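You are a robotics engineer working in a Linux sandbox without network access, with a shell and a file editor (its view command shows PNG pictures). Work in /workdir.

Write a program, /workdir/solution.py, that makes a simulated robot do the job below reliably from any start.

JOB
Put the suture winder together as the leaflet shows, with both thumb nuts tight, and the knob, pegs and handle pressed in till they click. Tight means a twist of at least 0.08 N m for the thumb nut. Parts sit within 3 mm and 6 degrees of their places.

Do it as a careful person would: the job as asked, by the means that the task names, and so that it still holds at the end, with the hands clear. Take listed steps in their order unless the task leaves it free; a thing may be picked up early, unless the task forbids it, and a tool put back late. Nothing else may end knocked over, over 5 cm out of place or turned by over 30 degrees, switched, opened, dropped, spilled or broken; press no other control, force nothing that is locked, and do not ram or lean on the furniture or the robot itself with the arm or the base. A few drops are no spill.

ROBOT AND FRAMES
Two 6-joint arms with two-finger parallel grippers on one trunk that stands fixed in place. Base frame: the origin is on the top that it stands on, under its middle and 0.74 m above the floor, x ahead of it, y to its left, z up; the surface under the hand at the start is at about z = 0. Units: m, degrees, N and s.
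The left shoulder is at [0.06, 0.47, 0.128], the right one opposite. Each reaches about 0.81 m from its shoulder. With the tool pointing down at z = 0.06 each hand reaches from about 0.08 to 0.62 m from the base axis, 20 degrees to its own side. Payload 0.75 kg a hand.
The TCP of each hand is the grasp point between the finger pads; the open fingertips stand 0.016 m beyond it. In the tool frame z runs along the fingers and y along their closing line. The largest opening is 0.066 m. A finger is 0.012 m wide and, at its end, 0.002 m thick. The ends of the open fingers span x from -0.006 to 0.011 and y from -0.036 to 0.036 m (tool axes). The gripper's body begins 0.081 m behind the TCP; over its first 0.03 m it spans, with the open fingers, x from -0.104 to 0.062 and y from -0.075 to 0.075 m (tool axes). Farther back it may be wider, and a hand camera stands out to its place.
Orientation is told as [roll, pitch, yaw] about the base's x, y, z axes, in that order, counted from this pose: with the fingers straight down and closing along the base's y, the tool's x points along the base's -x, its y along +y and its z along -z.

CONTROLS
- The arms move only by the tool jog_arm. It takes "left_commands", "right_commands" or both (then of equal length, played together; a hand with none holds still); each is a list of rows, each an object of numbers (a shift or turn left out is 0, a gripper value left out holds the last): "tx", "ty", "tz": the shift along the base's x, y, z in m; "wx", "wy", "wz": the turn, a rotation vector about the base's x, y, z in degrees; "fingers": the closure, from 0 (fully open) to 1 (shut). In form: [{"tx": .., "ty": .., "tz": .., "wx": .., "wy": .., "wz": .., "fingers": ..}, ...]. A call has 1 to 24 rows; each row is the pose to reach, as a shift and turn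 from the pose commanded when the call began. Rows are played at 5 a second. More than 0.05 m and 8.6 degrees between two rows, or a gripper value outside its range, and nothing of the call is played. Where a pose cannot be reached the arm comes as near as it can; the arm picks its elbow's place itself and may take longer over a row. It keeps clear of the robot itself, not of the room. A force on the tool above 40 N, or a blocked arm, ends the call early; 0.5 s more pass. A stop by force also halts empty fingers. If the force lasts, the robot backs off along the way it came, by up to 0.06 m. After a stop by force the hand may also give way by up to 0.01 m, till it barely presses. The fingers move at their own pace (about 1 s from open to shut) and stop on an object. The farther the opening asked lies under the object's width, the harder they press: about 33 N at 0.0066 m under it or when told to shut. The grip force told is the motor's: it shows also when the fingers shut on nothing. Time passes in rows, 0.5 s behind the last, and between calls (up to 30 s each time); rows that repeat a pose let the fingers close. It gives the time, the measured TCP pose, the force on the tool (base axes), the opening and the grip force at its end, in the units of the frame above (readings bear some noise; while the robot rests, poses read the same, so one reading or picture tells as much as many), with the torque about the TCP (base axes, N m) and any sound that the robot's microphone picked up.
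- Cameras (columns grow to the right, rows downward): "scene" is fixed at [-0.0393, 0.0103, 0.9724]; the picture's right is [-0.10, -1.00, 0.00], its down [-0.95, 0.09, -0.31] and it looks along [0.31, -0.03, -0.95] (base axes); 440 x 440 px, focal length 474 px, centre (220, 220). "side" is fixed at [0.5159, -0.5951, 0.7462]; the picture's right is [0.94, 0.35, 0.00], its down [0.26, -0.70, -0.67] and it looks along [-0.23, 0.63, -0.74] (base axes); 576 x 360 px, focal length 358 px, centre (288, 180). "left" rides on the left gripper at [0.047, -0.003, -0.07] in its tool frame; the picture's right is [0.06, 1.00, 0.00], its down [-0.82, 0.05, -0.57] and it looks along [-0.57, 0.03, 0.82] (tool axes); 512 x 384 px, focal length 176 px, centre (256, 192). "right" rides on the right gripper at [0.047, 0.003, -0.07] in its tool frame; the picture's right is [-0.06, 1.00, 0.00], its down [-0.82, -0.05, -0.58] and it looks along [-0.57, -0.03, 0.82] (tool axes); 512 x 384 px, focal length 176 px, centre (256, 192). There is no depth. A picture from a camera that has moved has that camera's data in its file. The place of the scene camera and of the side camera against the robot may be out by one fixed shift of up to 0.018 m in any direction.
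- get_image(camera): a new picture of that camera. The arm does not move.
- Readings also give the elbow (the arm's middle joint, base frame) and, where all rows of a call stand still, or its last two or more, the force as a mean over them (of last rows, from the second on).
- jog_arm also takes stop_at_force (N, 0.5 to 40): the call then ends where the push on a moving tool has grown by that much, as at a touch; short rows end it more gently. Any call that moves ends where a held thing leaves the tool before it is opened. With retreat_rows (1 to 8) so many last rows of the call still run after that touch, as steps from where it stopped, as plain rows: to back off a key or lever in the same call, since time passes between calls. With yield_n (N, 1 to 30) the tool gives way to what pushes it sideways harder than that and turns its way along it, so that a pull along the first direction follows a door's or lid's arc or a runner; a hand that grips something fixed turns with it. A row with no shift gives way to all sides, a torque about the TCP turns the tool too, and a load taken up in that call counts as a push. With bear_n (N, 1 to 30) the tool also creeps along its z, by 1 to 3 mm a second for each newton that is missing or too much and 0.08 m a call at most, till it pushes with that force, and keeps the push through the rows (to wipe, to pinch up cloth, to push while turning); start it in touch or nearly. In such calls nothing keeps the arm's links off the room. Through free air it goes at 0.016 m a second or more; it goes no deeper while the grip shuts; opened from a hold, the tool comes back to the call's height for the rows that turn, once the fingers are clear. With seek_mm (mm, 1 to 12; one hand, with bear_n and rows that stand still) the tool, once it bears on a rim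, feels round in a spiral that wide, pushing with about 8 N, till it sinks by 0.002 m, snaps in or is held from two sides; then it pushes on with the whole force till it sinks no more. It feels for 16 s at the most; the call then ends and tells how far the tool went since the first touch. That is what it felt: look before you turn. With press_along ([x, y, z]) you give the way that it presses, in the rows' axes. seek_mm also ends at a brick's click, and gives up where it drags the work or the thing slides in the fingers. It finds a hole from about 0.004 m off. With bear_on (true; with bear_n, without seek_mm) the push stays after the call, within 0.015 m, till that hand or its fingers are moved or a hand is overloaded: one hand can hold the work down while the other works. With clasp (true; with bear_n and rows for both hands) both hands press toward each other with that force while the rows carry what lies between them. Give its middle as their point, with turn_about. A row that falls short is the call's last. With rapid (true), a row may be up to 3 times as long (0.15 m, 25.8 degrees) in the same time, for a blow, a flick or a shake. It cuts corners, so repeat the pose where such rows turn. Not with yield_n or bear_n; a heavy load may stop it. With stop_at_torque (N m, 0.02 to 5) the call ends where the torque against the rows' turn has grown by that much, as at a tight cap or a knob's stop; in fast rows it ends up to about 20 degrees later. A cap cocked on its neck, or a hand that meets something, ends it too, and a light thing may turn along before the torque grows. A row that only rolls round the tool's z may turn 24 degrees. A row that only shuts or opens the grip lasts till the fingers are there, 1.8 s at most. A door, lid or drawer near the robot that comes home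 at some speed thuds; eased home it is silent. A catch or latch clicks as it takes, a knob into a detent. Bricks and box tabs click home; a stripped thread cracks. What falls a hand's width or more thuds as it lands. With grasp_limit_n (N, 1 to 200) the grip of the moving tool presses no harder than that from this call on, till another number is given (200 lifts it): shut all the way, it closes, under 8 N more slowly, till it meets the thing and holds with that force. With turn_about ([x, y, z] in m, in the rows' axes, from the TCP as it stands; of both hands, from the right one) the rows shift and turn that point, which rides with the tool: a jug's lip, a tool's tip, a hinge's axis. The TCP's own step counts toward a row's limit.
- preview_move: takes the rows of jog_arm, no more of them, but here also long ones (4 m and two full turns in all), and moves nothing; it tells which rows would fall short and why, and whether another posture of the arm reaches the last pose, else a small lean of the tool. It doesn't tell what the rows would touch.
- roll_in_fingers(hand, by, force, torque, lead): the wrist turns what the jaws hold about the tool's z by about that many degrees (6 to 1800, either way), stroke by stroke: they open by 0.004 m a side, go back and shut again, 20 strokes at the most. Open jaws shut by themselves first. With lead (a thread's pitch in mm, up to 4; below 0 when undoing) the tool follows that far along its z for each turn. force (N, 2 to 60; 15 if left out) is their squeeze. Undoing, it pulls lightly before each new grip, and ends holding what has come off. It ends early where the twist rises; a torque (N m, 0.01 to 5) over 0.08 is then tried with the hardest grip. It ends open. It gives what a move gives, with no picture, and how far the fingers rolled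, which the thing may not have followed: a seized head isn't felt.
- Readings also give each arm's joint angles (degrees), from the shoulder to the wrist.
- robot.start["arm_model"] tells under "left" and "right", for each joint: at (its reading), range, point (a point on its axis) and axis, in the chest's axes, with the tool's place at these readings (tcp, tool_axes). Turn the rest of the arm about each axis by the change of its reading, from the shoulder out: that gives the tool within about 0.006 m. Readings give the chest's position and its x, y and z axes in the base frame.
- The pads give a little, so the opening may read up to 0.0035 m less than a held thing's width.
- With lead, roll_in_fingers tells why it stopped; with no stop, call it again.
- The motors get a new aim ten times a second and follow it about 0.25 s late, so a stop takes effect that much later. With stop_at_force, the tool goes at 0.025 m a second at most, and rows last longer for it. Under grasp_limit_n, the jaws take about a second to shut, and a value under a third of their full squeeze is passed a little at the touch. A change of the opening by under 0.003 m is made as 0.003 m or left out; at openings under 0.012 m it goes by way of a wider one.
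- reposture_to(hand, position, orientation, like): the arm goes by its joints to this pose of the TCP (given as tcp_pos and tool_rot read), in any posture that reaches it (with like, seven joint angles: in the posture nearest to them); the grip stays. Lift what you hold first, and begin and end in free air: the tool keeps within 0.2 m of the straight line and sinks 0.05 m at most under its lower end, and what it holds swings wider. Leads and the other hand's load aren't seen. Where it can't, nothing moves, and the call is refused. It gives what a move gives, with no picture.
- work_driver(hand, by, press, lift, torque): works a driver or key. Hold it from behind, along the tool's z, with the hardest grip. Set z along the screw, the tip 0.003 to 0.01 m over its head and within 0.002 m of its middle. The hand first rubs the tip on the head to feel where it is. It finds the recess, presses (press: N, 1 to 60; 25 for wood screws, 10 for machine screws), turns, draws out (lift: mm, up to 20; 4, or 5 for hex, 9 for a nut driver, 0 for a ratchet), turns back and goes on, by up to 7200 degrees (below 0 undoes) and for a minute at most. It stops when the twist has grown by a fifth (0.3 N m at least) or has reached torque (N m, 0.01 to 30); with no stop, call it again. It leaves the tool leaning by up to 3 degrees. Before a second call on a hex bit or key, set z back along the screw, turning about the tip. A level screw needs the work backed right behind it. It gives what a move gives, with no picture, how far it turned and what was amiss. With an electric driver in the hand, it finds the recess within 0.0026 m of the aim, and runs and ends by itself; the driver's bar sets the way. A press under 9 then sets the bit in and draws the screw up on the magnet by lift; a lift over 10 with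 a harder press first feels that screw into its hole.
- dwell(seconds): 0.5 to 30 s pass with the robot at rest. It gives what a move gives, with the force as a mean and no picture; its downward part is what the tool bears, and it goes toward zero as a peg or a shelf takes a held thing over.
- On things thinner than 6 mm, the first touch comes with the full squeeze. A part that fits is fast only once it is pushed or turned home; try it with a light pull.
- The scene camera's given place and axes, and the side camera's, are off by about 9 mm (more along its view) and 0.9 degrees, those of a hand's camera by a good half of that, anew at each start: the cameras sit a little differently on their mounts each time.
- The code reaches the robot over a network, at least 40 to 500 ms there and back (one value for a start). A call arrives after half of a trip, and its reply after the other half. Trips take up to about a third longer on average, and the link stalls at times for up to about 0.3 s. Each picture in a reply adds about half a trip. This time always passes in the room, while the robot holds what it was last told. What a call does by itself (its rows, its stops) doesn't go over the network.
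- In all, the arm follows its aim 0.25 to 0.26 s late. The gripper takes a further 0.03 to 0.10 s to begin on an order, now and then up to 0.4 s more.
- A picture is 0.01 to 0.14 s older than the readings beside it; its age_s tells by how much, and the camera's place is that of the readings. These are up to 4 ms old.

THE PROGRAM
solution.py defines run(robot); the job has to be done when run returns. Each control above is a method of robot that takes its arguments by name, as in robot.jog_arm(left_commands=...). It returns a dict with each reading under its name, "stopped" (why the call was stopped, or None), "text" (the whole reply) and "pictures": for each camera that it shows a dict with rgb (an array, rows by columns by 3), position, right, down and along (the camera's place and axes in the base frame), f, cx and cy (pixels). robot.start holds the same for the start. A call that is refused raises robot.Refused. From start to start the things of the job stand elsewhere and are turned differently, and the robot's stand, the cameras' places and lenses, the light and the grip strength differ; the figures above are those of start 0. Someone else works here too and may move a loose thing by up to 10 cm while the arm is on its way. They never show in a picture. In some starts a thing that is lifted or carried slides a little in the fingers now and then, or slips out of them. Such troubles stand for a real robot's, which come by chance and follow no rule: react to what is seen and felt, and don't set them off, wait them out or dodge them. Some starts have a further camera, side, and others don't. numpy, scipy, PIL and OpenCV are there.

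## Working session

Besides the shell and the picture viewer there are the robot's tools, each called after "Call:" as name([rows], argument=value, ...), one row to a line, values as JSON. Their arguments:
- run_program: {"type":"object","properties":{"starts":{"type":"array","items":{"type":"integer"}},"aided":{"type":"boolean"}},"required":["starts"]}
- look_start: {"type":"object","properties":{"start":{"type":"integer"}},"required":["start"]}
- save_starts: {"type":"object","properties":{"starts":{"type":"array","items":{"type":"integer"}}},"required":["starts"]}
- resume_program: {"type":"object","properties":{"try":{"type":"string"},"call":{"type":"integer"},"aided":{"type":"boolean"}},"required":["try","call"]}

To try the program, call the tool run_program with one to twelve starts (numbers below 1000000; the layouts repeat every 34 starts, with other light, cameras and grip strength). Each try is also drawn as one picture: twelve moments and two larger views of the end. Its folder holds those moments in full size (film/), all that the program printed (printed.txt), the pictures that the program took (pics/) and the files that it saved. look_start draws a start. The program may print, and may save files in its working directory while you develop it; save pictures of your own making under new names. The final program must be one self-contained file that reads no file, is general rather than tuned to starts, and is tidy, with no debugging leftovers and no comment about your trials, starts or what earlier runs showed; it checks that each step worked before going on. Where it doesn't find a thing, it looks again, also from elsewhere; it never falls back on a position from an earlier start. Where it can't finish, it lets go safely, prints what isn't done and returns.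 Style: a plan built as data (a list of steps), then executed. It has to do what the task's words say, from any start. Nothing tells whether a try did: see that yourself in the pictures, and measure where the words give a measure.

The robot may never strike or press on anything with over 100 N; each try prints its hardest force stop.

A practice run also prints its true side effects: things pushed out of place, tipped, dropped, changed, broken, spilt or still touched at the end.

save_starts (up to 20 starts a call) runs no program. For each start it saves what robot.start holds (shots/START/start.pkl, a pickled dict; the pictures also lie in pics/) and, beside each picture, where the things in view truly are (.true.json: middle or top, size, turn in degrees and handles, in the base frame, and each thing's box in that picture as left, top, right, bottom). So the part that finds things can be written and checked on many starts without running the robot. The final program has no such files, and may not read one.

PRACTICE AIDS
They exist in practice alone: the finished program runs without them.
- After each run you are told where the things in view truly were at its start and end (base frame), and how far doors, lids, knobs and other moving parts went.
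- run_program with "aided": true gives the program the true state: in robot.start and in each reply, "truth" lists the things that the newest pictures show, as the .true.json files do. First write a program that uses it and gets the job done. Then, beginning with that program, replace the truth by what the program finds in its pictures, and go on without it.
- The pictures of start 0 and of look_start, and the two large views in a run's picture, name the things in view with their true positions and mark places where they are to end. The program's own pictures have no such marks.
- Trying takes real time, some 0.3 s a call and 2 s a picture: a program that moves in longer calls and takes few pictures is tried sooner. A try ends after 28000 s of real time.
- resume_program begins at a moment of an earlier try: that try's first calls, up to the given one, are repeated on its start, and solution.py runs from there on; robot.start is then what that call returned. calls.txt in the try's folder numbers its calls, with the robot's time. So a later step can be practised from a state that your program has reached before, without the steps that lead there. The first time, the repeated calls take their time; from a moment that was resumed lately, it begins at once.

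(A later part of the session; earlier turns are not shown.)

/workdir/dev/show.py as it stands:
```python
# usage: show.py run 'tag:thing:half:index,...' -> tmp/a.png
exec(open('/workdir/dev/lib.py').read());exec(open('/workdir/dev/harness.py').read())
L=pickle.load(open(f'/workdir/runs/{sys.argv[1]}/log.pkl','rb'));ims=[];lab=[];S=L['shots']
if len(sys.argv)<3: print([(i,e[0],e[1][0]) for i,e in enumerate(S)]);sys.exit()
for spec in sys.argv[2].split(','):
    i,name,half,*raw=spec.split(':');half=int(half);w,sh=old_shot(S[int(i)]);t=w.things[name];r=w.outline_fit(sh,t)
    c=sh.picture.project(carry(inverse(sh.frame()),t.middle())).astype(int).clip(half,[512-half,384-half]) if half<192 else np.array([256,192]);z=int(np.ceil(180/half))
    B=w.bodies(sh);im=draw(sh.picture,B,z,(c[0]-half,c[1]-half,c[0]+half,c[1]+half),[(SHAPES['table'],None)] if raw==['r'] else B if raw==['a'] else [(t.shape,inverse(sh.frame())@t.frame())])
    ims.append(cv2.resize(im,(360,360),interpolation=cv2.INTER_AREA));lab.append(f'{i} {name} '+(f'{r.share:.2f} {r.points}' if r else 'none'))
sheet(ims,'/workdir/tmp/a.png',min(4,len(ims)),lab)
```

```bash
cd /workdir && sed -n 1,321p src/h2_find.py
```

```text
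# ---------------------------------------------------------------- finding things

def spins(step, full=360):
    return pose(rotation=rz(np.radians(np.arange(0, full, step))))


@dataclass
class Look:
    """A thing's most telling patch: its paint, radius and middle (mm); and the tilts at which the thing can rest,
    the usual one first, each with the span of turns on the table that look different; and the turn after which
    it looks nearly the same."""
    paint: str
    size: float
    anchor: tuple
    tilts: dict
    twin: float = 360


LOOKS = {
    "base": Look("blue", 100, (0, 0, 14), {0: 360}, 180),
    "leaflet": Look("blue", 30, (80, -71, 44), {0: 360}),
    "rest": Look("wood", 85, (0, 0, 10), {0: 360}, 90),
    "block": Look("wood", 35, (0, 0, 14), {0: 180}),
    "reel": Look("black", 30, (0, 0, 10.5), {90: 180, 0: 1}),
    "axle": Look("black", 11, (0, 0, 61), {80.8: 360, 180: 1}),
    "knob": Look("red", 11, (0, 0, 9), {90: 360, 0: 1, 180: 1}, 180),
    "roller": Look("white", 12, (0, 0, 10), {0: 1, 90: 180}),
    "winding wheel": Look("white", 41, (0, 0, 10), {0: 1}),
    "crank wheel": Look("red", 36, (0, 0, 10), {0: 1}),
    "nut": Look("brass", 11, (0, 0, 6), {0: 1, 90: 180}),
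    "peg": Look("steel", 10, (0, 0, 31), {90: 180}),
    "handle": Look("black", 11, (0, 0, 28), {90: 360}, 180),
}


@functools.cache
def resting(kind, tilt=None):
    """The pose in which a thing rests at a tilt, with its patch over the origin."""
    tilt = next(iter(LOOKS[kind].tilts)) if tilt is None else tilt
    rotation = ry(tilt * DEG)
    lowest = (SHAPES[kind].skin(0.002)[0] @ rotation[2]).min() if tilt else 0
    return pose(-np.r_[(rotation @ LOOKS[kind].anchor)[:2] * MM, lowest], rotation)


NESTS = {
    "reel": ("rest", [at_mm(-10.5, 40, 54.5, ry(90 * DEG))]),
    "axle": ("rest", [at_mm(9, -50, 21.8, ry(-90 * DEG))]),
    "knob": ("rest", [at_mm(40.2, -48.8, 21.5, ry(90 * DEG))]),
    "peg": ("block", [at_mm(x, 0, 7) for x in BLOCK_HOLES]),
}
KEY_HOLES = {"winding wheel": np.array([(-PEG_CIRCLE, 0, 13), (PEG_CIRCLE, 0, 13)]) * MM,
             "crank wheel": np.array([(HANDLE_CIRCLE, 0, 13)]) * MM}


def likeness(hues, paint):
    """How likely hues are for a paint, with room for odd ones."""
    return (1 + misfit(hues, paint) / 6) ** -4.5 / PAINT_SPREAD.prod(1)[paint]


def alike(thing, frame, other):
    """Whether two poses have a thing at about the same spot with its axis the same way."""
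    return frame[:3, 2] @ other[:3, 2] > 0.85 and norm(carry(frame - other, thing.shape.middle)) < 0.012


class Scan:
    """A picture set against all that is expected in it, to find what isn't."""

    def __init__(self, shot, bodies):
        self.shot, self.picture, self.eye = shot, shot.picture, shot.frame()
        self.view, self.hues = inverse(self.eye), hue(shot.picture.smooth)
        pixels = np.mgrid[1:self.picture.size[1]:3, 1:self.picture.size[0]:3][::-1].transpose(1, 2, 0)
        self.rays = self.picture.rays(pixels)
        self.depth, self.paint = np.full(pixels.shape[:2], np.inf), np.full(pixels.shape[:2], PAINT["any"])
        self.expect(bodies)

    def expect(self, bodies):
        depth, paint = (found.reshape(self.depth.shape) for found in cast(bodies, self.rays.reshape(-1, 3)))
        self.paint, self.depth = np.where(depth < self.depth, paint, self.paint), np.minimum(depth, self.depth)

    def at(self, points, margin=0.004):
        """For points in the robot's axes: whether they can be seen, their hues, and the paint expected there."""
        seen = points @ self.view[:3, :3].T + self.view[:3, 3]
        pixels = self.picture.project(seen)
        column, row = np.moveaxis((pixels + 0.5).clip(0, self.picture.size - 1).astype(int), -1, 0)
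        behind, depth = self.paint[row // 3, column // 3], self.depth[row // 3, column // 3]
        visible = (seen[..., 2] > 0.02) & self.picture.inside(pixels, 1) & (seen[..., 2] < depth + margin)
        return visible & (behind != PAINT["mask"]), self.hues[row, column], behind

    def chances(self, points, paints, margin=0.004):
        """The chances that points show the paints, what is expected behind them, or something else; 0 if hidden."""
        visible, hues, behind = self.at(points, margin)
        chances = np.array([likeness(hues, paints), likeness(hues, behind) + 0.3 * likeness(hues, PAINT["table"]),
                            0.5 * likeness(hues, PAINT["any"])])
        return chances * (visible / chances.sum(0))

    def template(self, shape, frame):
        """Points on the face that a shape shows, their paints, and points just outside its outline."""
        local = self.view @ frame
        corners = self.picture.project(carry(local, shape.skin(shape.radius / 4)[0]))
        low, high = (corner.clip(-60, self.picture.size + 60) for corner in (corners.min(0), corners.max(0)))
        step = max(np.sqrt((high - low).prod() / 300), 0.8)
        pixels = np.stack(np.meshgrid(*(np.arange(a - 2.5 * step, b + 3 * step, step) for a, b in zip(low, high))), -1)
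        rays = self.picture.rays(pixels)
        depth, paint = (a.reshape(rays.shape[:2]) for a in cast([(shape, local)], rays.reshape(-1, 3)))
        depth = np.minimum(depth, 9.0)
        near, far = (cv2.erode(depth, np.ones((size, size))) for size in (3, 5))
        inside, halo = (depth < 9) & (paint != PAINT["mask"]), (far < 9) & (near == 9)
        return (carry(self.eye, rays[inside] * depth[inside, None]), paint[inside],
                carry(self.eye, rays[halo] * far[halo, None]))

    def agreement(self, template, moves, lonely):
        """How well a template, moved in each of some ways, agrees with the picture, and how much of it is seen.

        `lonely` is how much it counts that its surroundings look as expected.
        """
        points, paints, halo = template
        if len(points) < 6 or len(halo) < 6:
            return np.zeros((2, len(moves)))
        own, usual, odd = self.chances(carry(moves, points), paints).mean(-1)
        more, _, clutter = self.chances(carry(moves, halo), np.bincount(paints).argmax()).mean(-1)
        return np.array([own - lonely * (more + clutter), own + usual + odd])


class Finder:
    """Searches some pictures for things."""

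    CELL = 0.005

    def __init__(self, world, shots, things):
        self.world, self.sought = world, list(things)
        self.scans = [Scan(shot, world.bodies(shot, things)) for shot in shots]
        self.grid = np.mgrid[tuple(slice(*span, self.CELL) for span in Obstacles.WALLS.T)].transpose(1, 2, 0)
        self.heights = np.zeros(self.grid.shape[:2])
        self.usable = np.min([norm_of(self.grid - shoulder[:2]) for shoulder in SHOULDERS.values()], 0) < 0.75
        self.usable &= norm_of(self.grid) > 0.065
        for (x, y, _), (back, radius) in itertools.product(SHOULDERS.values(), ((0, 0.12), (0.13, 0.09))):
            self.usable &= norm_of(self.grid - (x - back, y)) > radius
        for thing in world.known():
            if thing not in things and not isinstance(thing.parent, Arm):
                self.pile(thing)

    def cells(self, points):
        return tuple(((points[..., :2] - self.grid[0, 0]) / self.CELL + 0.5).astype(int)
                     .clip(0, np.array(self.heights.shape) - 1).T)

    def pile(self, thing):
        if thing.kind == "leaflet":
            local = carry(inverse(thing.frame()), np.dstack([self.grid, 0 * self.heights]))
            self.usable &= (abs(local[..., :2]) > thing.shape.high[:2] + 0.003).any(-1)
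        else:
            points = thing.points()
            np.maximum.at(self.heights, self.cells(points), points[:, 2])
            self.usable[self.cells(points)] &= thing.shape.radius > 0.04

    def seeds(self, kind, count):
        """Spots where the pictures agree on a patch of the thing's paint and size."""
        look, votes = LOOKS[kind], np.zeros((2, *self.heights.shape))
        points = np.dstack([self.grid, self.heights + carry(resting(kind), np.array(look.anchor) * MM)[2]])
        for scan in self.scans:
            chances = scan.chances(points, PAINT[look.paint], 0.01)
            votes += np.array([chances[0], chances.sum(0)]) / norm_of(points - scan.eye[:3, 3]).clip(0.15)
        votes, size = self.usable * votes[0] / (votes[1] + 1), 0.5 * look.size * MM / self.CELL
        merit = cv2.GaussianBlur(votes, (0, 0), size) - cv2.GaussianBlur(votes, (0, 0), 2.2 * size)
        for _ in range(count):
            best = np.unravel_index(merit.argmax(), merit.shape)
            if merit[best] < 0.015:
                return
            merit[norm_of(self.grid - self.grid[best]) < 2 * look.size * MM] = 0
            yield np.r_[self.grid[best], self.heights[best]]

    def views(self, shape, frame, count):
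        """The scans that show the most of a shape."""
        points = carry(frame, shape.skin(shape.radius / 2)[0])
        merits = [scan.at(points)[0].mean() ** 2 / (norm(points.mean(0) - scan.eye[:3, 3]) + 0.1)
                  for scan in self.scans]
        return [self.scans[k] for k in np.argsort(merits)[::-1][:count] if merits[k] > 0.1]

    def climb(self, kind, frame, scans, reach, swing, lonely=1.0):
        """Shifts and turns a pose on the table to where it agrees best with the scans; gives its score too."""
        templates = [scan.template(SHAPES[kind], frame) for scan in scans]
        middle = pose(carry(frame, np.array(LOOKS[kind].anchor) * MM))
        steps = np.array(list(itertools.product((0, -1, 1), (0, -1, 1), (0, -1, 1) if swing else (0,))))
        move, lonely = np.zeros(3), lonely * np.interp(SHAPES[kind].radius, (0.06, 0.12, 0.25), (1.5, 0.8, 0.2))
        for scale in (0.6, 0.4, 0.25, 0.12):
            tries = move + scale * steps * [reach, reach, swing]
            moves = middle @ pose(tries * [1, 1, 0], rz(tries[:, 2])) @ inverse(middle)
            total, seen = sum(scan.agreement(template, moves, lonely) for scan, template in zip(scans, templates))
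            scores = total / (0.7 * seen + 0.3 * len(scans))
            move, score, best = tries[scores.argmax()], scores.max(), moves[scores.argmax()]
        return score, best @ frame

    def tried(self, kind, frames, lonely=1.0):
        """Scores of poses as they are, give or take a little."""
        return [self.climb(kind, frame, scans, 0.005, 0, lonely) for frame in frames
                if (scans := self.views(SHAPES[kind], frame, 4))]

    def anywhere(self, kind, count, views):
        """Up to `count` scored poses in which a thing may lie about, sifted by so many views."""
        look, shape, rough, found = LOOKS[kind], SHAPES[kind], [], []
        scale = np.repeat([min(shape.radius, 0.08), 0.8], 3)
        for spot in self.seeds(kind, 2 * views):
            for order, (tilt, span) in enumerate(look.tilts.items()):
                for frame in pose(spot) @ spins(30, span) @ resting(kind, tilt):
                    scans, swing = self.views(shape, frame, 4), (span > 1) * 15 * DEG
                    if scans:
                        score, frame = self.climb(kind, frame, scans[:views], 0.7 * look.size * MM, swing)
                        rough.append((score - 0.1 * bool(order), 0.1 * bool(order), frame, scans, swing))
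        for _, handicap, frame, scans, swing in sorted(rough, key=lambda entry: -entry[0]):
            if len(found) < count and all(norm(difference(frame, other) / scale) > 0.7 for _, other in found):
                for share in (1, 0.4):
                    score, frame = self.climb(kind, frame, scans, 0.4 * share * look.size * MM, share * swing)
                found.append((score - handicap, frame))
        return [(score, frame) for score, frame in found
                if shape.radius > 0.04 or self.usable[self.cells(carry(frame, shape.middle))]]

    def merit(self, thing, score, frame):
        """Adds to a pose's score how well its edges fit, and how well the parts that nest in the thing do."""
        scans, doubt = self.views(thing.shape, frame, 3), spread_of(2 + thing.shape.radius / MM / 20, 3)
        fits = [fit(scan.picture, thing.shape, scan.view @ frame, doubt, self.world.bodies(scan.shot, self.sought))
                for scan in scans]
        guests = {other.kind for other in self.sought if NESTS.get(other.kind, ("",))[0] == thing.name}
        nested = [score for kind in guests for score, _ in self.tried(kind, frame @ np.array(NESTS[kind][1]), 0)]
        extent = 1 if thing.kind in GRIPS else min(sum(found.points for found in fits) * MM / thing.shape.radius, 1)
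        return score + extent * np.mean([found.plain_share for found in fits] or 0) + 0.3 * sum(nested)

    def keyed(self, thing, frame, scans):
        """The wheel turned so that its holes lie on the dark spots."""
        frames, darkness = frame @ spins(3), 0
        for scan in scans:
            visible, hues, _ = scan.at(carry(frames, KEY_HOLES[thing.kind]))
            if visible.any():
                contrast = (np.median(hues[visible, 0]) - hues[..., 0]) * visible
                darkness = darkness + contrast.sum(1) / norm(frame[:3, 3] - scan.eye[:3, 3])
        return frames[np.argmax(sum(np.roll(darkness, k) for k in range(-2, 3)))]

    def choose(self, thing, places, trusted):
        """The best pose for a thing, at one of some likely places or else anywhere; None if none will do.

        Where it matches a trusted pose, that tells which end of it is which. A spot where the hand has more than
        once come away empty counts for less.
        """
        look, enough = LOOKS[thing.kind], 0.65 if thing.kind == "peg" else 0.8 if thing.kind in GRIPS else 1.1
        taken = [other.middle() for other in self.world.known()
                 if other.kind == thing.kind and other not in self.sought]

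        def rated(scored, bonus=0.0):
            return [(self.merit(thing, score, frame) + bonus - 0.6 * max(thing.letdowns_at(frame) - 1, 0), frame)
                    for score, frame in scored if score > -0.3
                    and all(norm((carry(frame, thing.shape.middle) - spot)[:2]) > 0.016 for spot in taken)]

        found = rated(self.tried(thing.kind, places), 0.3)
        for plenty, count, views in ((0.75 if thing.kind == "peg" else 1.75, 4, 2), (enough + 0.1, 12, 4)):
            if max([merit for merit, _ in found], default=0) < plenty:
                found += rated(self.anywhere(thing.kind, count, views), -0.35 * (thing.kind == "peg"))
        log("find", thing.name, len(self.scans), str([(round(float(score), 2), (carry(f, thing.shape.middle) / MM).round().astype(int).tolist()) for score, f in sorted(found, key=lambda e: -e[0])[:3]]).replace(" ", ""))
        merit, frame = max(found, key=lambda entry: entry[0], default=(0, None))
        if merit < enough:
            return None
        if look.twin < 360 and carry(frame, thing.shape.middle)[2] < thing.shape.radius + 0.002:
            pivot = pose(carry(frame, np.array(look.anchor) * MM))
            found = rated(self.tried(thing.kind, pivot @ spins(look.twin) @ inverse(pivot) @ frame))
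            log("  twins", [round(float(m), 2) for m, _ in found])
            frame = max(found, key=lambda entry: entry[0] + 0.6 * any(alike(thing, entry[1], at) for at in trusted),
                        default=(0, frame))[1]
        return frame

    def find(self, thing, places=()):
        """Looks for a thing, first where it was, at the given places and in its nests; believes it if it is there."""
        host, nests = NESTS.get(thing.kind, ("base", []))
        host = self.world.things[host]
        nests = [host.frame() @ nest for nest in nests if host.known]
        places = list(places) + nests
        frame = self.choose(thing, [thing.frame()] * thing.known + places, [thing.frame()] * thing.ends_known + places)
        if frame is None:
            return False
        if thing.kind == "nut" and frame[:3, 2] @ thing.frame()[:3, 2] < -0.5:
            frame = thing.end_for_end(frame)
        self.sought.remove(thing)
        scans = self.views(thing.shape, frame, 4)
        slack = 2 + thing.shape.radius / MM / 20
        nest = next((nest for nest in nests if norm(carry(nest - frame, thing.shape.middle)) < 0.01), None)
        if nest is not None and thing.kind == "peg":
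            frame, slack = nest, 0.7
        thing.put(None if nest is None else host, frame, spread_of((slack, slack, 0.3), (0.1, 0.1, 4)))
        self.refine(thing, scans)
        if thing.kind in KEY_HOLES:
            thing.put(None, self.keyed(thing, thing.frame(), scans), spread_of((1, 1, 0.3), (0.1, 0.1, 4)))
            self.refine(thing, scans[:2])
        self.pile(thing)
        for scan in self.scans:
            scan.expect([(thing.shape, scan.view @ thing.frame())])
        return True

    def refine(self, thing, scans):
        for scan in scans:
            self.world.measure(scan.shot, thing)

    def calibrate(self):
        """Learns the arms' errors and the cameras' mounts from how the base looks in each picture."""
        world, base = self.world, self.world.things["base"]
        scans, guesses = self.views(base.shape, base.frame(), len(self.scans)), []
        for scan in scans:
            frame = base.frame()
            for reach, swing in ((0.06, 10 * DEG), (0.02, 4 * DEG)):
                _, frame = self.climb("base", frame, [scan], reach, swing)
            guesses.append(scan.view @ frame)
        for _ in range(2):
            for arm in world.arms.values():
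                arm.forget()
            base.put(None, base.frame(), spread_of((30, 30, 0.1), (0.05, 0.05, 5)))
            for scan in self.scans:
                world.measure_fingers(scan.shot)
            seen = set()
            for k, shot in enumerate(scan.shot for scan in scans):
                found = world.outline_fit(shot, base, shot.frame() @ guesses[k])
                good = world.believe(shot, base, found, 0.6)
                guesses[k] = found.frame if good else inverse(shot.frame()) @ base.frame()
                seen |= {shot.arm} if good else set()
        return seen
```

```bash
cd /workdir && python3 dev/show.py 059_start21 | tr ')' '\n' | grep -n "axle" | cut -c1-80 | head -50; sed -n 60,93p runs/059_start21/dev.txt | cut -c1-160
```

```text
46:, (45, 'axle', 'l'
47:, (46, 'axle', 'l'
48:, (47, 'axle', 'l'
49:, (48, 'axle', 'l'
50:, (49, 'axle', 'l'
51:, (50, 'axle', 'l'
52:, (51, 'axle', 'l'
53:, (52, 'axle', 'l'
54:, (53, 'axle', 'l'
55:, (54, 'axle', 'l'
56:, (55, 'axle', 'l'
57:, (56, 'axle', 'l'
58:, (57, 'axle', 'l'
59:, (58, 'axle', 'l'
60:, (59, 'axle', 'l'
61:, (60, 'axle', 'l'
62:, (61, 'axle', 'l'
63:, (62, 'axle', 'l'
64:, (63, 'axle', 'l'
65:, (64, 'axle', 'l'
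66:, (65, 'axle', 'l'
67:, (66, 'axle', 'l'
68:, (67, 'axle', 'l'
69:, (68, 'axle', 'l'
70:, (69, 'axle', 'l'
71:, (70, 'axle', 'l'
72:, (71, 'axle', 'l'
73:, (72, 'axle', 'l'
74:, (73, 'axle', 'l'
75:, (74, 'axle', 'l'
76:, (75, 'axle', 'l'
77:, (76, 'axle', 'l'
78:, (77, 'axle', 'l'
79:, (78, 'axle', 'l'
80:, (79, 'axle', 'l'
Mishap with the reel: the reel sticks.
   put down 0.13
   shifted rest ((0.0), (0.92)) [ 3.32  9.25  5.59 -0.03 -0.25  0.48]
   in hand ((0.16), (0.14)) [-1.7  -0.   -2.05 -0.    0.   -0.  ] ['rest']
find base 1 [(1.89,[374,3,40])]
  twins [1.61, 1.11]
find reel 1 [(1.72,[126,202,44]),(0.4,[225,480,44]),(0.37,[226,552,44])]
   seated? [-15.69 282.87] 89.14
   plan 0.36 left 
   shifted reel ((0.06), (0.84)) [16.06  1.12 -0.14  0.11  1.13 -3.03]
   reach ((0.06), (0.84)) ['rest']
   reach ((0.76), (0.8)) ['rest']
   closed 20.3 25.0
   in hand ((0.31), (0.32)) [-0.28  0.    0.53  0.    0.   -0.  ] ['rest']
   shifted rest ((0.11), (0.87)) [ 4.19 -3.35 -0.92  0.13 -0.26 -0.13]
   in hand ((0.4), (0.43)) [-0.28  0.    0.53  0.    0.   -0.  ] ['base', 'rest']
   in hand ((0.46), (0.46)) [-0.28  0.    0.53  0.    0.   -0.  ] ['base', 'rest']
   feed short 63.4 off 0.4 F [ 10. -15.   5.] op 20.3 
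   feed short 58.3 off 0.5 F [ 12. -15.   3.] op 20.3 
   feed short 48.8 off 2.2 F [-7.  9. -2.] op 20.3 
   feed short 42.7 off 1.5 F [ 1. -1.  4.] op 20.3 
   feed short 37.8 off 0.5 F [ 11. -15.   2.] op 20.3 
   feed short 33.1 off 0.4 F [ 11. -12.   2.] op 20.3 
   feed short 24.4 off 1.8 F [-6.  8. -2.] op 20.3 
   feed short 19.1 off 0.3 F [ 0. -4.  4.] op 20.3 
   feed short 13.4 off 0.6 F [ 2. -5.  5.] op 20.3 
   feed short 10.1 off 0.8 F [ 0. -4.  5.] op 20.3 
   feed short 5.6 off 0.9 F [ 3. -5.  6.] op 20.3 
   feed short 1.2 off 0.9 F [ 3. -6.  5.] op 20.3 
   feed short -0.5 off 1.8 F [  4. -11.  14.] op 20.3 
   feed short -0.5 off 1.7 F [  6. -12.  14.] op 20.3 
   seated? [-0.32  0.94] 0.25
   seated? [-0.32  0.94] 0.25
Done: mount the reel.
```

```bash
cd /workdir && python3 dev/show.py 059_start21 '48:axle:110:a,49:axle:110:a,50:axle:110:a,51:axle:90:a,52:axle:90:r,53:axle:90:r,54:axle:90:r,55:axle:90:r,56:axle:90:r,57:axle:90:r,58:axle:90:r,59:axle:90:r' && sed -n 25,60p runs/059_start21/dev.txt | cut -c1-160
```

```text
   seated? [ -3.57 186.47] 15.08
   plan 0.3 left 
   shifted rest ((0.61), (0.89)) [ 1.82  1.28 -3.15  0.18 -0.16  0.33]
   reach ((0.65), (0.63)) ['base', 'rest']
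   reach ((0.66), (0.65)) ['base', 'rest']
   closed 20.8 24.9
   in hand ((0.15), (0.32)) [-1.7  -0.   -2.05 -0.    0.   -0.  ] ['base', 'rest']
   in hand ((0.36), (0.34)) [-1.7  -0.   -2.05 -0.    0.   -0.  ] ['base', 'rest']
   in hand ((0.35), (0.38)) [-1.7  -0.   -2.05 -0.    0.   -0.  ] ['base', 'rest']
   feed short 64.9 off 0.4 F [ 13. -14.   9.] op 20.3 
   feed short 64.4 off 2.8 F [  9. -10.  22.] op 20.3 
   feed short 64.3 off 2.5 F [  7. -10.  20.] op 20.3 
   feed short 64.4 off 1.8 F [ 11. -15.  19.] op 20.3 
   in hand ((0.35), (0.35)) [-1.7  -0.   -2.05 -0.    0.   -0.  ] ['base', 'rest']
   seek 0 short 59.0 off 9.0 F [-5.  6. -4.] op 20.3 
   in hand ((0.16), (0.18)) [-1.7  -0.   -2.05 -0.    0.   -0.  ] ['base', 'rest']
Mishap with the reel: the reel sticks.
   in hand ((0.18), (0.19)) [-1.7  -0.   -2.05 -0.    0.   -0.  ] ['base', 'rest']
   in hand ((0.21), (0.21)) [-1.7  -0.   -2.05 -0.    0.   -0.  ] ['base', 'rest']
   feed short 62.4 off 1.2 F [ 14. -17.   4.] op 20.3 
   feed short 58.9 off 0.4 F [ 13. -15.   6.] op 20.3 
   feed short 58.6 off 0.3 F [ 1. -1. 12.] op 20.3 
   feed short 58.6 off 0.8 F [ 7. -8. 19.] op 20.3 
   feed short 58.5 off 0.9 F [ 7. -6. 20.] op 20.3 
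   feed short 58.7 off 1.3 F [ 10. -10.  21.] op 20.3 
   in hand ((0.22), (0.21)) [-1.7  -0.   -2.05 -0.    0.   -0.  ] ['base', 'rest']
   seek 0 short 55.6 off 8.2 F [  7. -10.   6.] op 20.3 
   in hand ((0.13), (0.12)) [-1.7  -0.   -2.05 -0.    0.   -0.  ] ['base', 'rest']
   feed short 55.5 off 0.3 F [-14.  14.   0.] op 20.3 
   feed short 55.1 off 1.5 F [ 4. -5. 17.] op 20.3 
   feed short 55.1 off 1.5 F [ 6. -4. 16.] op 20.3 
   feed short 55.1 off 1.4 F [ 11. -10.  21.] op 20.3 
   in hand ((0.2), (0.18)) [-1.7  -0.   -2.05 -0.    0.   -0.  ] ['base', 'rest']
   seek 0 short 50.4 off 11.0 F [ 6. -7.  5.] op 20.5 
   in hand ((0.15), (0.15)) [-1.7  -0.   -2.05 -0.    0.   -0.  ] ['base', 'rest']
Mishap with the reel: the reel sticks.
```

View /workdir/tmp/a.png

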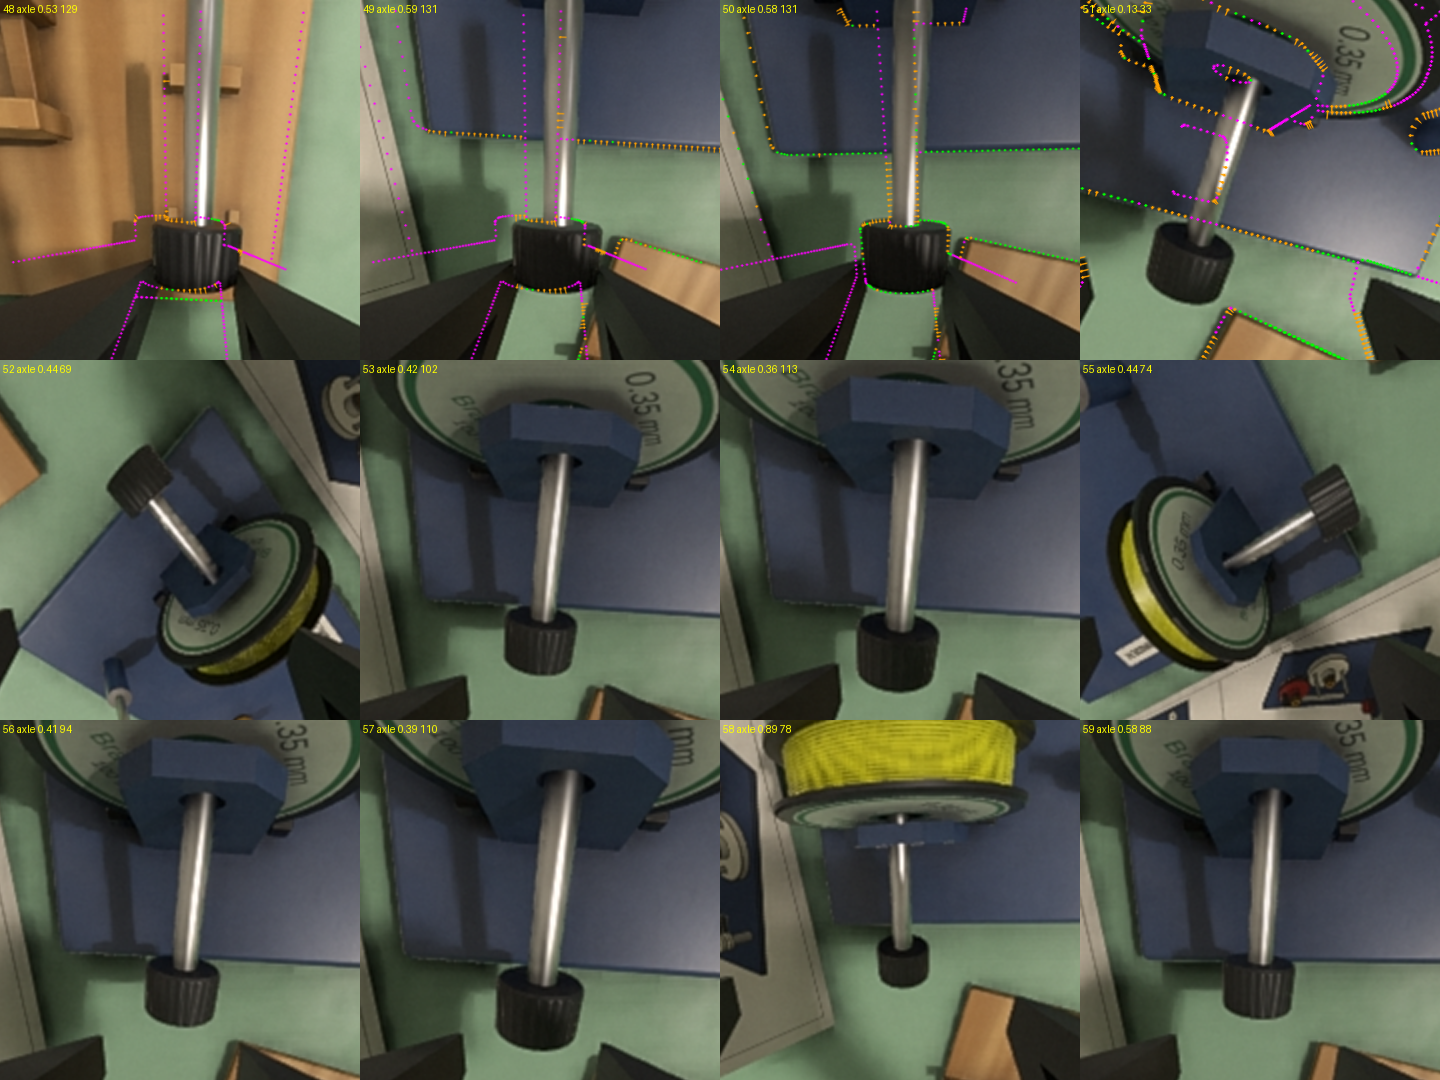

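```bash
cd /workdir && sed -n 1,25p runs/059_start21/dev.txt | cut -c1-220; sed -n 1,256p src/h_world.py
```

```text
find base 10 [(1.56,[370,9,40]),(1.54,[378,11,40]),(1.54,[373,13,40])]
  twins [1.56, 1.02]
find leaflet 10 [(1.1,[584,8,132]),(0.98,[685,19,132]),(0.94,[596,12,132])]
find leaflet 20 [(1.1,[583,8,132]),(0.85,[612,26,132]),(0.82,[664,-10,132])]
find leaflet 20 [(1.44,[576,10,132]),(0.93,[592,4,132]),(0.92,[515,-16,132])]
find rest 20 [(2.24,[324,285,17]),(1.85,[326,286,17]),(1.75,[324,289,17])]
  twins [2.24, 1.74, 1.74, 1.83]
find block 20 [(2.34,[278,-242,9]),(2.32,[278,-237,9]),(0.88,[279,-280,9])]
find reel 20 [(1.32,[365,275,55]),(1.14,[361,277,54]),(0.19,[386,273,54])]
find axle 20 [(1.01,[285,329,22]),(0.7,[284,329,19]),(0.59,[274,-429,9])]
find knob 20 [(1.34,[265,258,22]),(1.07,[266,258,22]),(1.0,[266,258,22])]
find roller 20 [(1.34,[106,60,10]),(0.48,[106,60,12]),(0.45,[105,60,12])]
find winding wheel 20 [(1.47,[141,-228,14]),(0.18,[733,-198,14]),(0.13,[729,-289,14])]
find crank wheel 20 [(1.69,[394,-302,14])]
find first nut 20 [(0.91,[198,122,6]),(0.8,[224,26,11]),(0.72,[222,28,6])]
find second nut 20 [(0.96,[216,28,11]),(0.92,[220,28,11]),(0.82,[223,27,11])]
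find handle 20 [(1.31,[260,-419,8]),(1.09,[250,-412,8]),(0.98,[252,-416,8])]
  twins [1.32, 1.09]
find first peg 20 [(1.15,[278,-236,38]),(0.88,[284,-193,38]),(0.46,[268,-276,38])]
find second peg 20 [(1.03,[286,-193,38]),(0.4,[264,-277,38])]
find first peg 2 [(1.53,[282,-237,38]),(1.52,[282,-237,38]),(1.1,[291,-190,38])]
find second peg 2 [(1.25,[289,-193,38]),(1.05,[291,-190,38]),(0.31,[268,-281,38])]
== mount reel call 57 shot 22 t 143 real 144
find reel 1 [(1.82,[366,278,54]),(1.81,[366,278,54])]
   seated? [ -3.57 186.47] 15.08


# ---------------------------------------------------------------- looking

THINGS = {"base": "base", "leaflet": "leaflet", "rest": "rest", "block": "block", "reel": "reel", "axle": "axle",
          "knob": "knob", "roller": "roller", "winding wheel": "winding wheel", "crank wheel": "crank wheel",
          "first nut": "nut", "second nut": "nut", "handle": "handle", "first peg": "peg", "second peg": "peg"}
PARKED = {hand: backward(hand, at_mm(300, 440 * side, 330, TOOL_DOWN)) for hand, side in SIDES.items()}
FIXTURES = Shape(lathe("mask", [(58, 0), (58, 25), (40, 70), (26, 90), (26, 900)])
                 + [solid for x, y, _ in SHOULDERS.values() for solid in
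                    lathe("mask", [(105, 0), (105, 40), (80, 80), (70, 190)], (x / MM, y / MM, 0))
                    + box("mask", (x / MM - 200, x / MM), (y / MM - 70, y / MM + 70), (0, 80))])
SWEEP = np.array([1, 1, 1, 0.5, 0.5, 0.3])
LANDMARKS = ("base", "rest", "block")
ON_TABLE = spread_of((3, 3, 0.15), (0.05, 0.05, 3))


@dataclass(eq=False)
class Shot:
    """A hand camera's picture with the arm's state when it was taken."""
    arm: Arm
    picture: Picture
    joints: np.ndarray
    opening: float
    robot_parts: list

    def fresh(self):
        return self.joints is self.arm.joints

    def posture(self):
        return self.joints + self.arm.errors.angles + self.fresh() * self.arm.play.angles

    def frame(self):
        return forward(self.arm.hand, self.posture()) @ self.arm.camera.local

    def motion(self, point):
        arm, out = self.arm, np.zeros((6, len(self.arm.belief.covariance)))
        out[:, arm.errors.slot] = jacobian(arm.hand, self.posture(), point)
        out[:, arm.play.slot] = self.fresh() * out[:, arm.errors.slot]
        out[:, arm.camera.slot] = arm.camera.own_motion(point, forward(arm.hand, self.posture()))
        return out

    def noise(self, thing):
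        """What a fit may be off by; a thing's distance is only as good as the model's size."""
        noise = spread_of(0.1, 0.05) if self.fresh() else spread_of(0.7, 0.12)
        ray = carry(inverse(self.frame()), thing.middle()) * 0.2 * MM / thing.shape.radius
        return noise + np.pad(np.outer(ray, ray), (0, 3))


def shortest_way(lengths, passable):
    """The stops on the shortest way from stop 0 to stop 1; a link is only checked when a way needs it."""
    passable = functools.cache(passable)
    for _ in range(1200):
        before, way = dijkstra(lengths, indices=0, return_predecessors=True)[1], [1]
        while way[-1] > 0:
            way.append(int(before[way[-1]]))
        if way[-1] < 0:
            break
        blocked = [link for link in zip(way, way[1:]) if not passable(*sorted(link))]
        if not blocked:
            return way[-2::-1]
        for link in blocked:
            lengths[link] = lengths[link[::-1]] = 0
    return []


class World:
    def __init__(self, robot):
        self.robot, self.belief = robot, Belief()
        self.arms = {hand: Arm(robot, hand, self.belief) for hand in SIDES}
        self.things = {name: Thing(self.belief, name, kind) for name, kind in THINGS.items()}
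        for arm, partner in itertools.permutations(self.arms.values()):
            arm.partner = partner

    def known(self):
        return [thing for thing in self.things.values() if thing.known]

    def bodies(self, shot, without=()):
        """Everything that is expected in a picture, in the camera's frame."""
        things = [(thing.shape, thing.frame()) for thing in self.known() if thing not in without]
        view = inverse(shot.frame())
        return ([(SHAPES["table"], view), (fingers_at(shot.opening), inverse(shot.arm.camera.local))]
                + [(shape, view @ frame) for shape, frame in shot.robot_parts + things])

    def robot_parts(self, arm):
        """What an arm's camera may see of the robot, apart from its own fingers."""
        other = arm.partner
        balls = [np.c_[arm_balls(other.hand, other.posture(), BODY_BALLS[::3] + [0, 0, 0, 0.008])],
                 np.c_[arm_balls(arm.hand, arm.posture(), np.zeros((0, 4)))][:-3]]
        return [(Balls(np.vstack(balls)), np.eye(4)), (FIXTURES, np.eye(4)), (fingers_at(other.opening), other.frame())]

    def shoot(self, arm):
        picture = Picture(self.robot.get_image(camera=arm.hand)["pictures"][arm.hand])
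        arm.moved_to(backward(arm.hand, picture.told @ inverse(arm.told_mount)))
        shot = Shot(arm, picture, arm.joints, arm.opening, self.robot_parts(arm))
        pixels = np.mgrid[8:picture.size[0]:12, 8:picture.size[1]:12].reshape(2, -1).T
        depth, paint = cast(self.bodies(shot), picture.rays(pixels))
        colours = picture.smooth[pixels[:, 1], pixels[:, 0]][(paint == PAINT["table"]) & (depth < 0.6)]
        colours = colours[(abs(hue(colours) - PAINT_MEAN[PAINT["table"]]) < [0.8, 0.17, 0.17]).all(1)]
        if len(colours) > 60:
            arm.gains = TABLE_COLOUR / np.median(colours[colours[:, 1] >= np.median(colours[:, 1])], axis=0)
        picture.balance(arm.gains)
        return shot

    def outline_fit(self, shot, thing, guess=None):
        """Fits a thing's outline to the picture, near where it is believed to be or near a guess."""
        view = inverse(shot.frame())
        start, doubt = view @ thing.frame(), self.belief.doubt(thing, shot) + shot.noise(thing)
        if guess is not None:
            start, doubt = view @ guess, spread_of((4, 4, 10), 3)
        found = fit(shot.picture, thing.shape, start, doubt, self.bodies(shot, [thing]))
        found.pull += found.information @ difference(start, view @ thing.frame())
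        return found

    def believe(self, shot, thing, found, least_share=0.5):
        if found.share >= least_share:
            self.belief.update(thing, shot, found, shot.noise(thing))
        return found.share >= least_share

    def measure(self, shot, thing):
        """Believes what a picture shows of a thing if its outline lies well on the edges."""
        return self.believe(shot, thing, self.outline_fit(shot, thing))

    def track(self, shot, thing, doubt, far_doubt=None):
        """Measures a thing that may have shifted by about `doubt` or, if that fits much better, by far more."""
        thing.loosen(doubt)
        found = self.outline_fit(shot, thing)
        self.shares = round(found.share, 2)  # dev
        if found.points > 12 and found.share < 0.8:
            covariance = self.belief.covariance.copy()
            thing.loosen(15 * doubt if far_doubt is None else far_doubt)
            far = self.outline_fit(shot, thing)
            self.shares = (round(found.share, 2), round(far.share, 2))  # dev
            if far.share > max(found.share + 0.15, 0.55 if far_doubt is None else 0.7):
                log("   shifted", thing.name, self.shares, difference(far.frame, found.frame) / U6)
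                return self.believe(shot, thing, far)
            self.belief.covariance = covariance
        return self.believe(shot, thing, found)

    def turn_round(self, shot, thing):
        """Believes a lying part to be the other way round if its outline fits clearly better so; tells if it is."""
        frame = thing.frame()
        pivot = pose(carry(frame, np.array(LOOKS[thing.kind].anchor) * MM))
        turned = pivot @ pose(rotation=rz(np.pi)) @ inverse(pivot) @ frame
        *shares, share = [self.outline_fit(shot, thing, guess).share for guess in (None, frame, turned)]
        log("   ends", np.array(shares), share)
        if abs(frame[2, 2]) < 0.5 and share > max(max(shares) + 0.12, 0.7):
            thing.put(None, turned, ON_TABLE)
            thing.ends_known, thing.letdowns = True, []
            return True
        return False

    def measure_fingers(self, shot):
        arm = shot.arm
        found = fit(shot.picture, fingers_at(shot.opening), inverse(arm.camera.local),
                    self.belief.doubt(arm.fingers, arm.camera), [])
        if found.share < 0.8:
            return False
        self.belief.update(arm.fingers, arm.camera, found)
        return True

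    # ------------------------------------------------------------ getting about

    def obstacles(self, arm, without=(), other_at=None):
        """What an arm must keep clear of; as long as the leaflet isn't found, that is all under its height."""
        points = [thing.points() for thing in self.known() if thing not in without and thing is not arm.held]
        if not self.things["leaflet"].known:
            roof = np.mgrid[-0.5:0.8:0.02, -0.7:0.7:0.02, 0.275:0.28].reshape(3, -1).T
            points.append(roof[norm_of(roof - SHOULDERS[arm.hand]) > 0.33])
        other = arm.partner
        middles, radii = arm_balls(other.hand, other.posture() if other_at is None else other_at, other.balls())
        small = radii < 0.011
        return Obstacles(np.vstack(points + [middles[small]]), np.c_[middles, radii + 0.012][~small])

    def route(self, arm, goal, obstacles, opening, room):
        """Postures that take the arm to goal with room to spare: the shortest way over a map of possible stops."""
        start, balls = arm.posture(), arm.balls(opening)

        def gaps(postures):
            return obstacles.gaps(*arm_balls(arm.hand, postures, balls), far=0.03)

        ends, end_tools = gaps(np.array([start, goal])), forward(arm.hand, np.array([start, goal]))

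        def spare(postures):
            """Near the ends of the way there need be no more room than at the ends."""
            apart = cdist(forward(arm.hand, postures)[:, :3, 3], end_tools[:, :3, 3])
            return gaps(postures) - np.minimum(room, (np.minimum(0.6 * ends, ends - 0.001) + 0.15 * apart).min(1))

        def free(a, b):
            way = np.linspace(a, b, 2 + int(abs((b - a) * SWEEP).max() / (1.5 * DEG)))
            return all(spare(way[::stride]).min() >= 0 for stride in (6, 1))

        if free(start, goal):
            return [goal]
        chance, stops = np.random.default_rng(len(arm.trail)), arm.trail[-30:]
        for tool, posture in zip(end_tools, (start, goal)):
            ways = np.vstack([EZ, -tool[:3, 2], 0.6 * (rz(np.arange(6) * 60 * DEG) @ [1, 0, 1])])
            stops += list(backward(arm.hand, shifted(tool, np.vstack([0.05 * ways, 0.12 * ways[:2]]))))
            stops += list(posture + np.outer((8, 18, 32, 50), [0, -1, 0.15, 0, 0.3, 0]) * DEG)
        stops += [np.r_[waist, np.radians([-8, elbow, 0, wrist, roll])] for waist in np.linspace(start[0], goal[0], 5)
                  for elbow, wrist in ((78, 100), (55, 118)) for roll in (-90, 0, 90)]
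        for count in (0, 60, 300):
            stops += list(start + chance.random((count, 1)) * (goal - start) + chance.normal(size=(count, 6)) * 0.35)
            places = np.array([stop for stop in stops if leeway(stop) > 0] + [start])
            places = np.vstack([start, goal, places[spare(places) >= 0]])
            if way := shortest_way(cdist(places * SWEEP, places * SWEEP) + 0.05, lambda a, b: free(*places[[a, b]])):
                return places[way]
        return None

    def travel(self, arm, goal, opening=None):
        """Takes the arm to a posture by a free way."""
        for attempt in range(3):
            widest, obstacles = max(arm.opening, opening or 0), self.obstacles(arm)
            ways = (self.route(arm, goal, obstacles, widest, room) for room in (0.022, 0.012))
            way = next((way for way in ways if way is not None), None)
            if way is None:
                raise Trouble(f"there is no free way for the {arm.hand} arm")
            arm.trail += list(way)
            try:
                return arm.follow(way, (0.03 if arm.held else 0.045) / (1 + attempt), opening)
            except Stopped:
                if attempt == 2:
                    raise

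    def park(self, arm):
        if abs(PARKED[arm.hand] - arm.posture()).max() > 5 * DEG:
            self.travel(arm, PARKED[arm.hand])

    def bring(self, arm, goal, opening=None):
        """Takes an arm to a posture with the other one out of its way."""
        self.park(arm.partner)
        self.travel(arm, goal, opening)

    def viewpoint(self, arm, point, distance, facing=None, lean=0.0):
        """A free posture from which the hand's camera sees a point, looking along `facing` if it can."""
        turns = rz(np.radians(np.arange(0, 360, 20)))
        leans = np.radians([0, 15, 30, 45])
        rotations = (turns[:, None, None] @ ry(leans)[:, None] @ turns.swapaxes(1, 2)[:, None, None]
                     @ turns @ TOOL_DOWN)
        rotations, tilts = rotations.reshape(-1, 3, 3), np.tile(np.repeat(leans, len(turns)), len(turns))
        sight = arm.camera.local[:3, 3] + distance * unit([-0.2, 0, 1])
        postures = backward(arm.hand, pose(point - rotations @ sight, rotations))
        if facing is None:
            costs = 0.2 * abs(postures - arm.posture()).sum(1)
        else:
            costs = np.linalg.norm(rotations[:, :2, 0] + [np.cos(facing), np.sin(facing)], axis=1)
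        costs = costs + 2 * abs(tilts - lean)
        usable = np.flatnonzero(leeway(postures) > 4 * DEG)
        obstacles = self.obstacles(arm, other_at=PARKED[arm.partner.hand])
        order = usable[np.argsort(costs[usable])]
        for first in range(0, min(len(order), 240), 12):
            batch = postures[order[first:first + 12]]
            free = obstacles.gaps(*arm_balls(arm.hand, batch, arm.balls(FULL_OPENING)), far=0.03) > 0.02
            if free.any():
                return batch[free][0]
        return None
```

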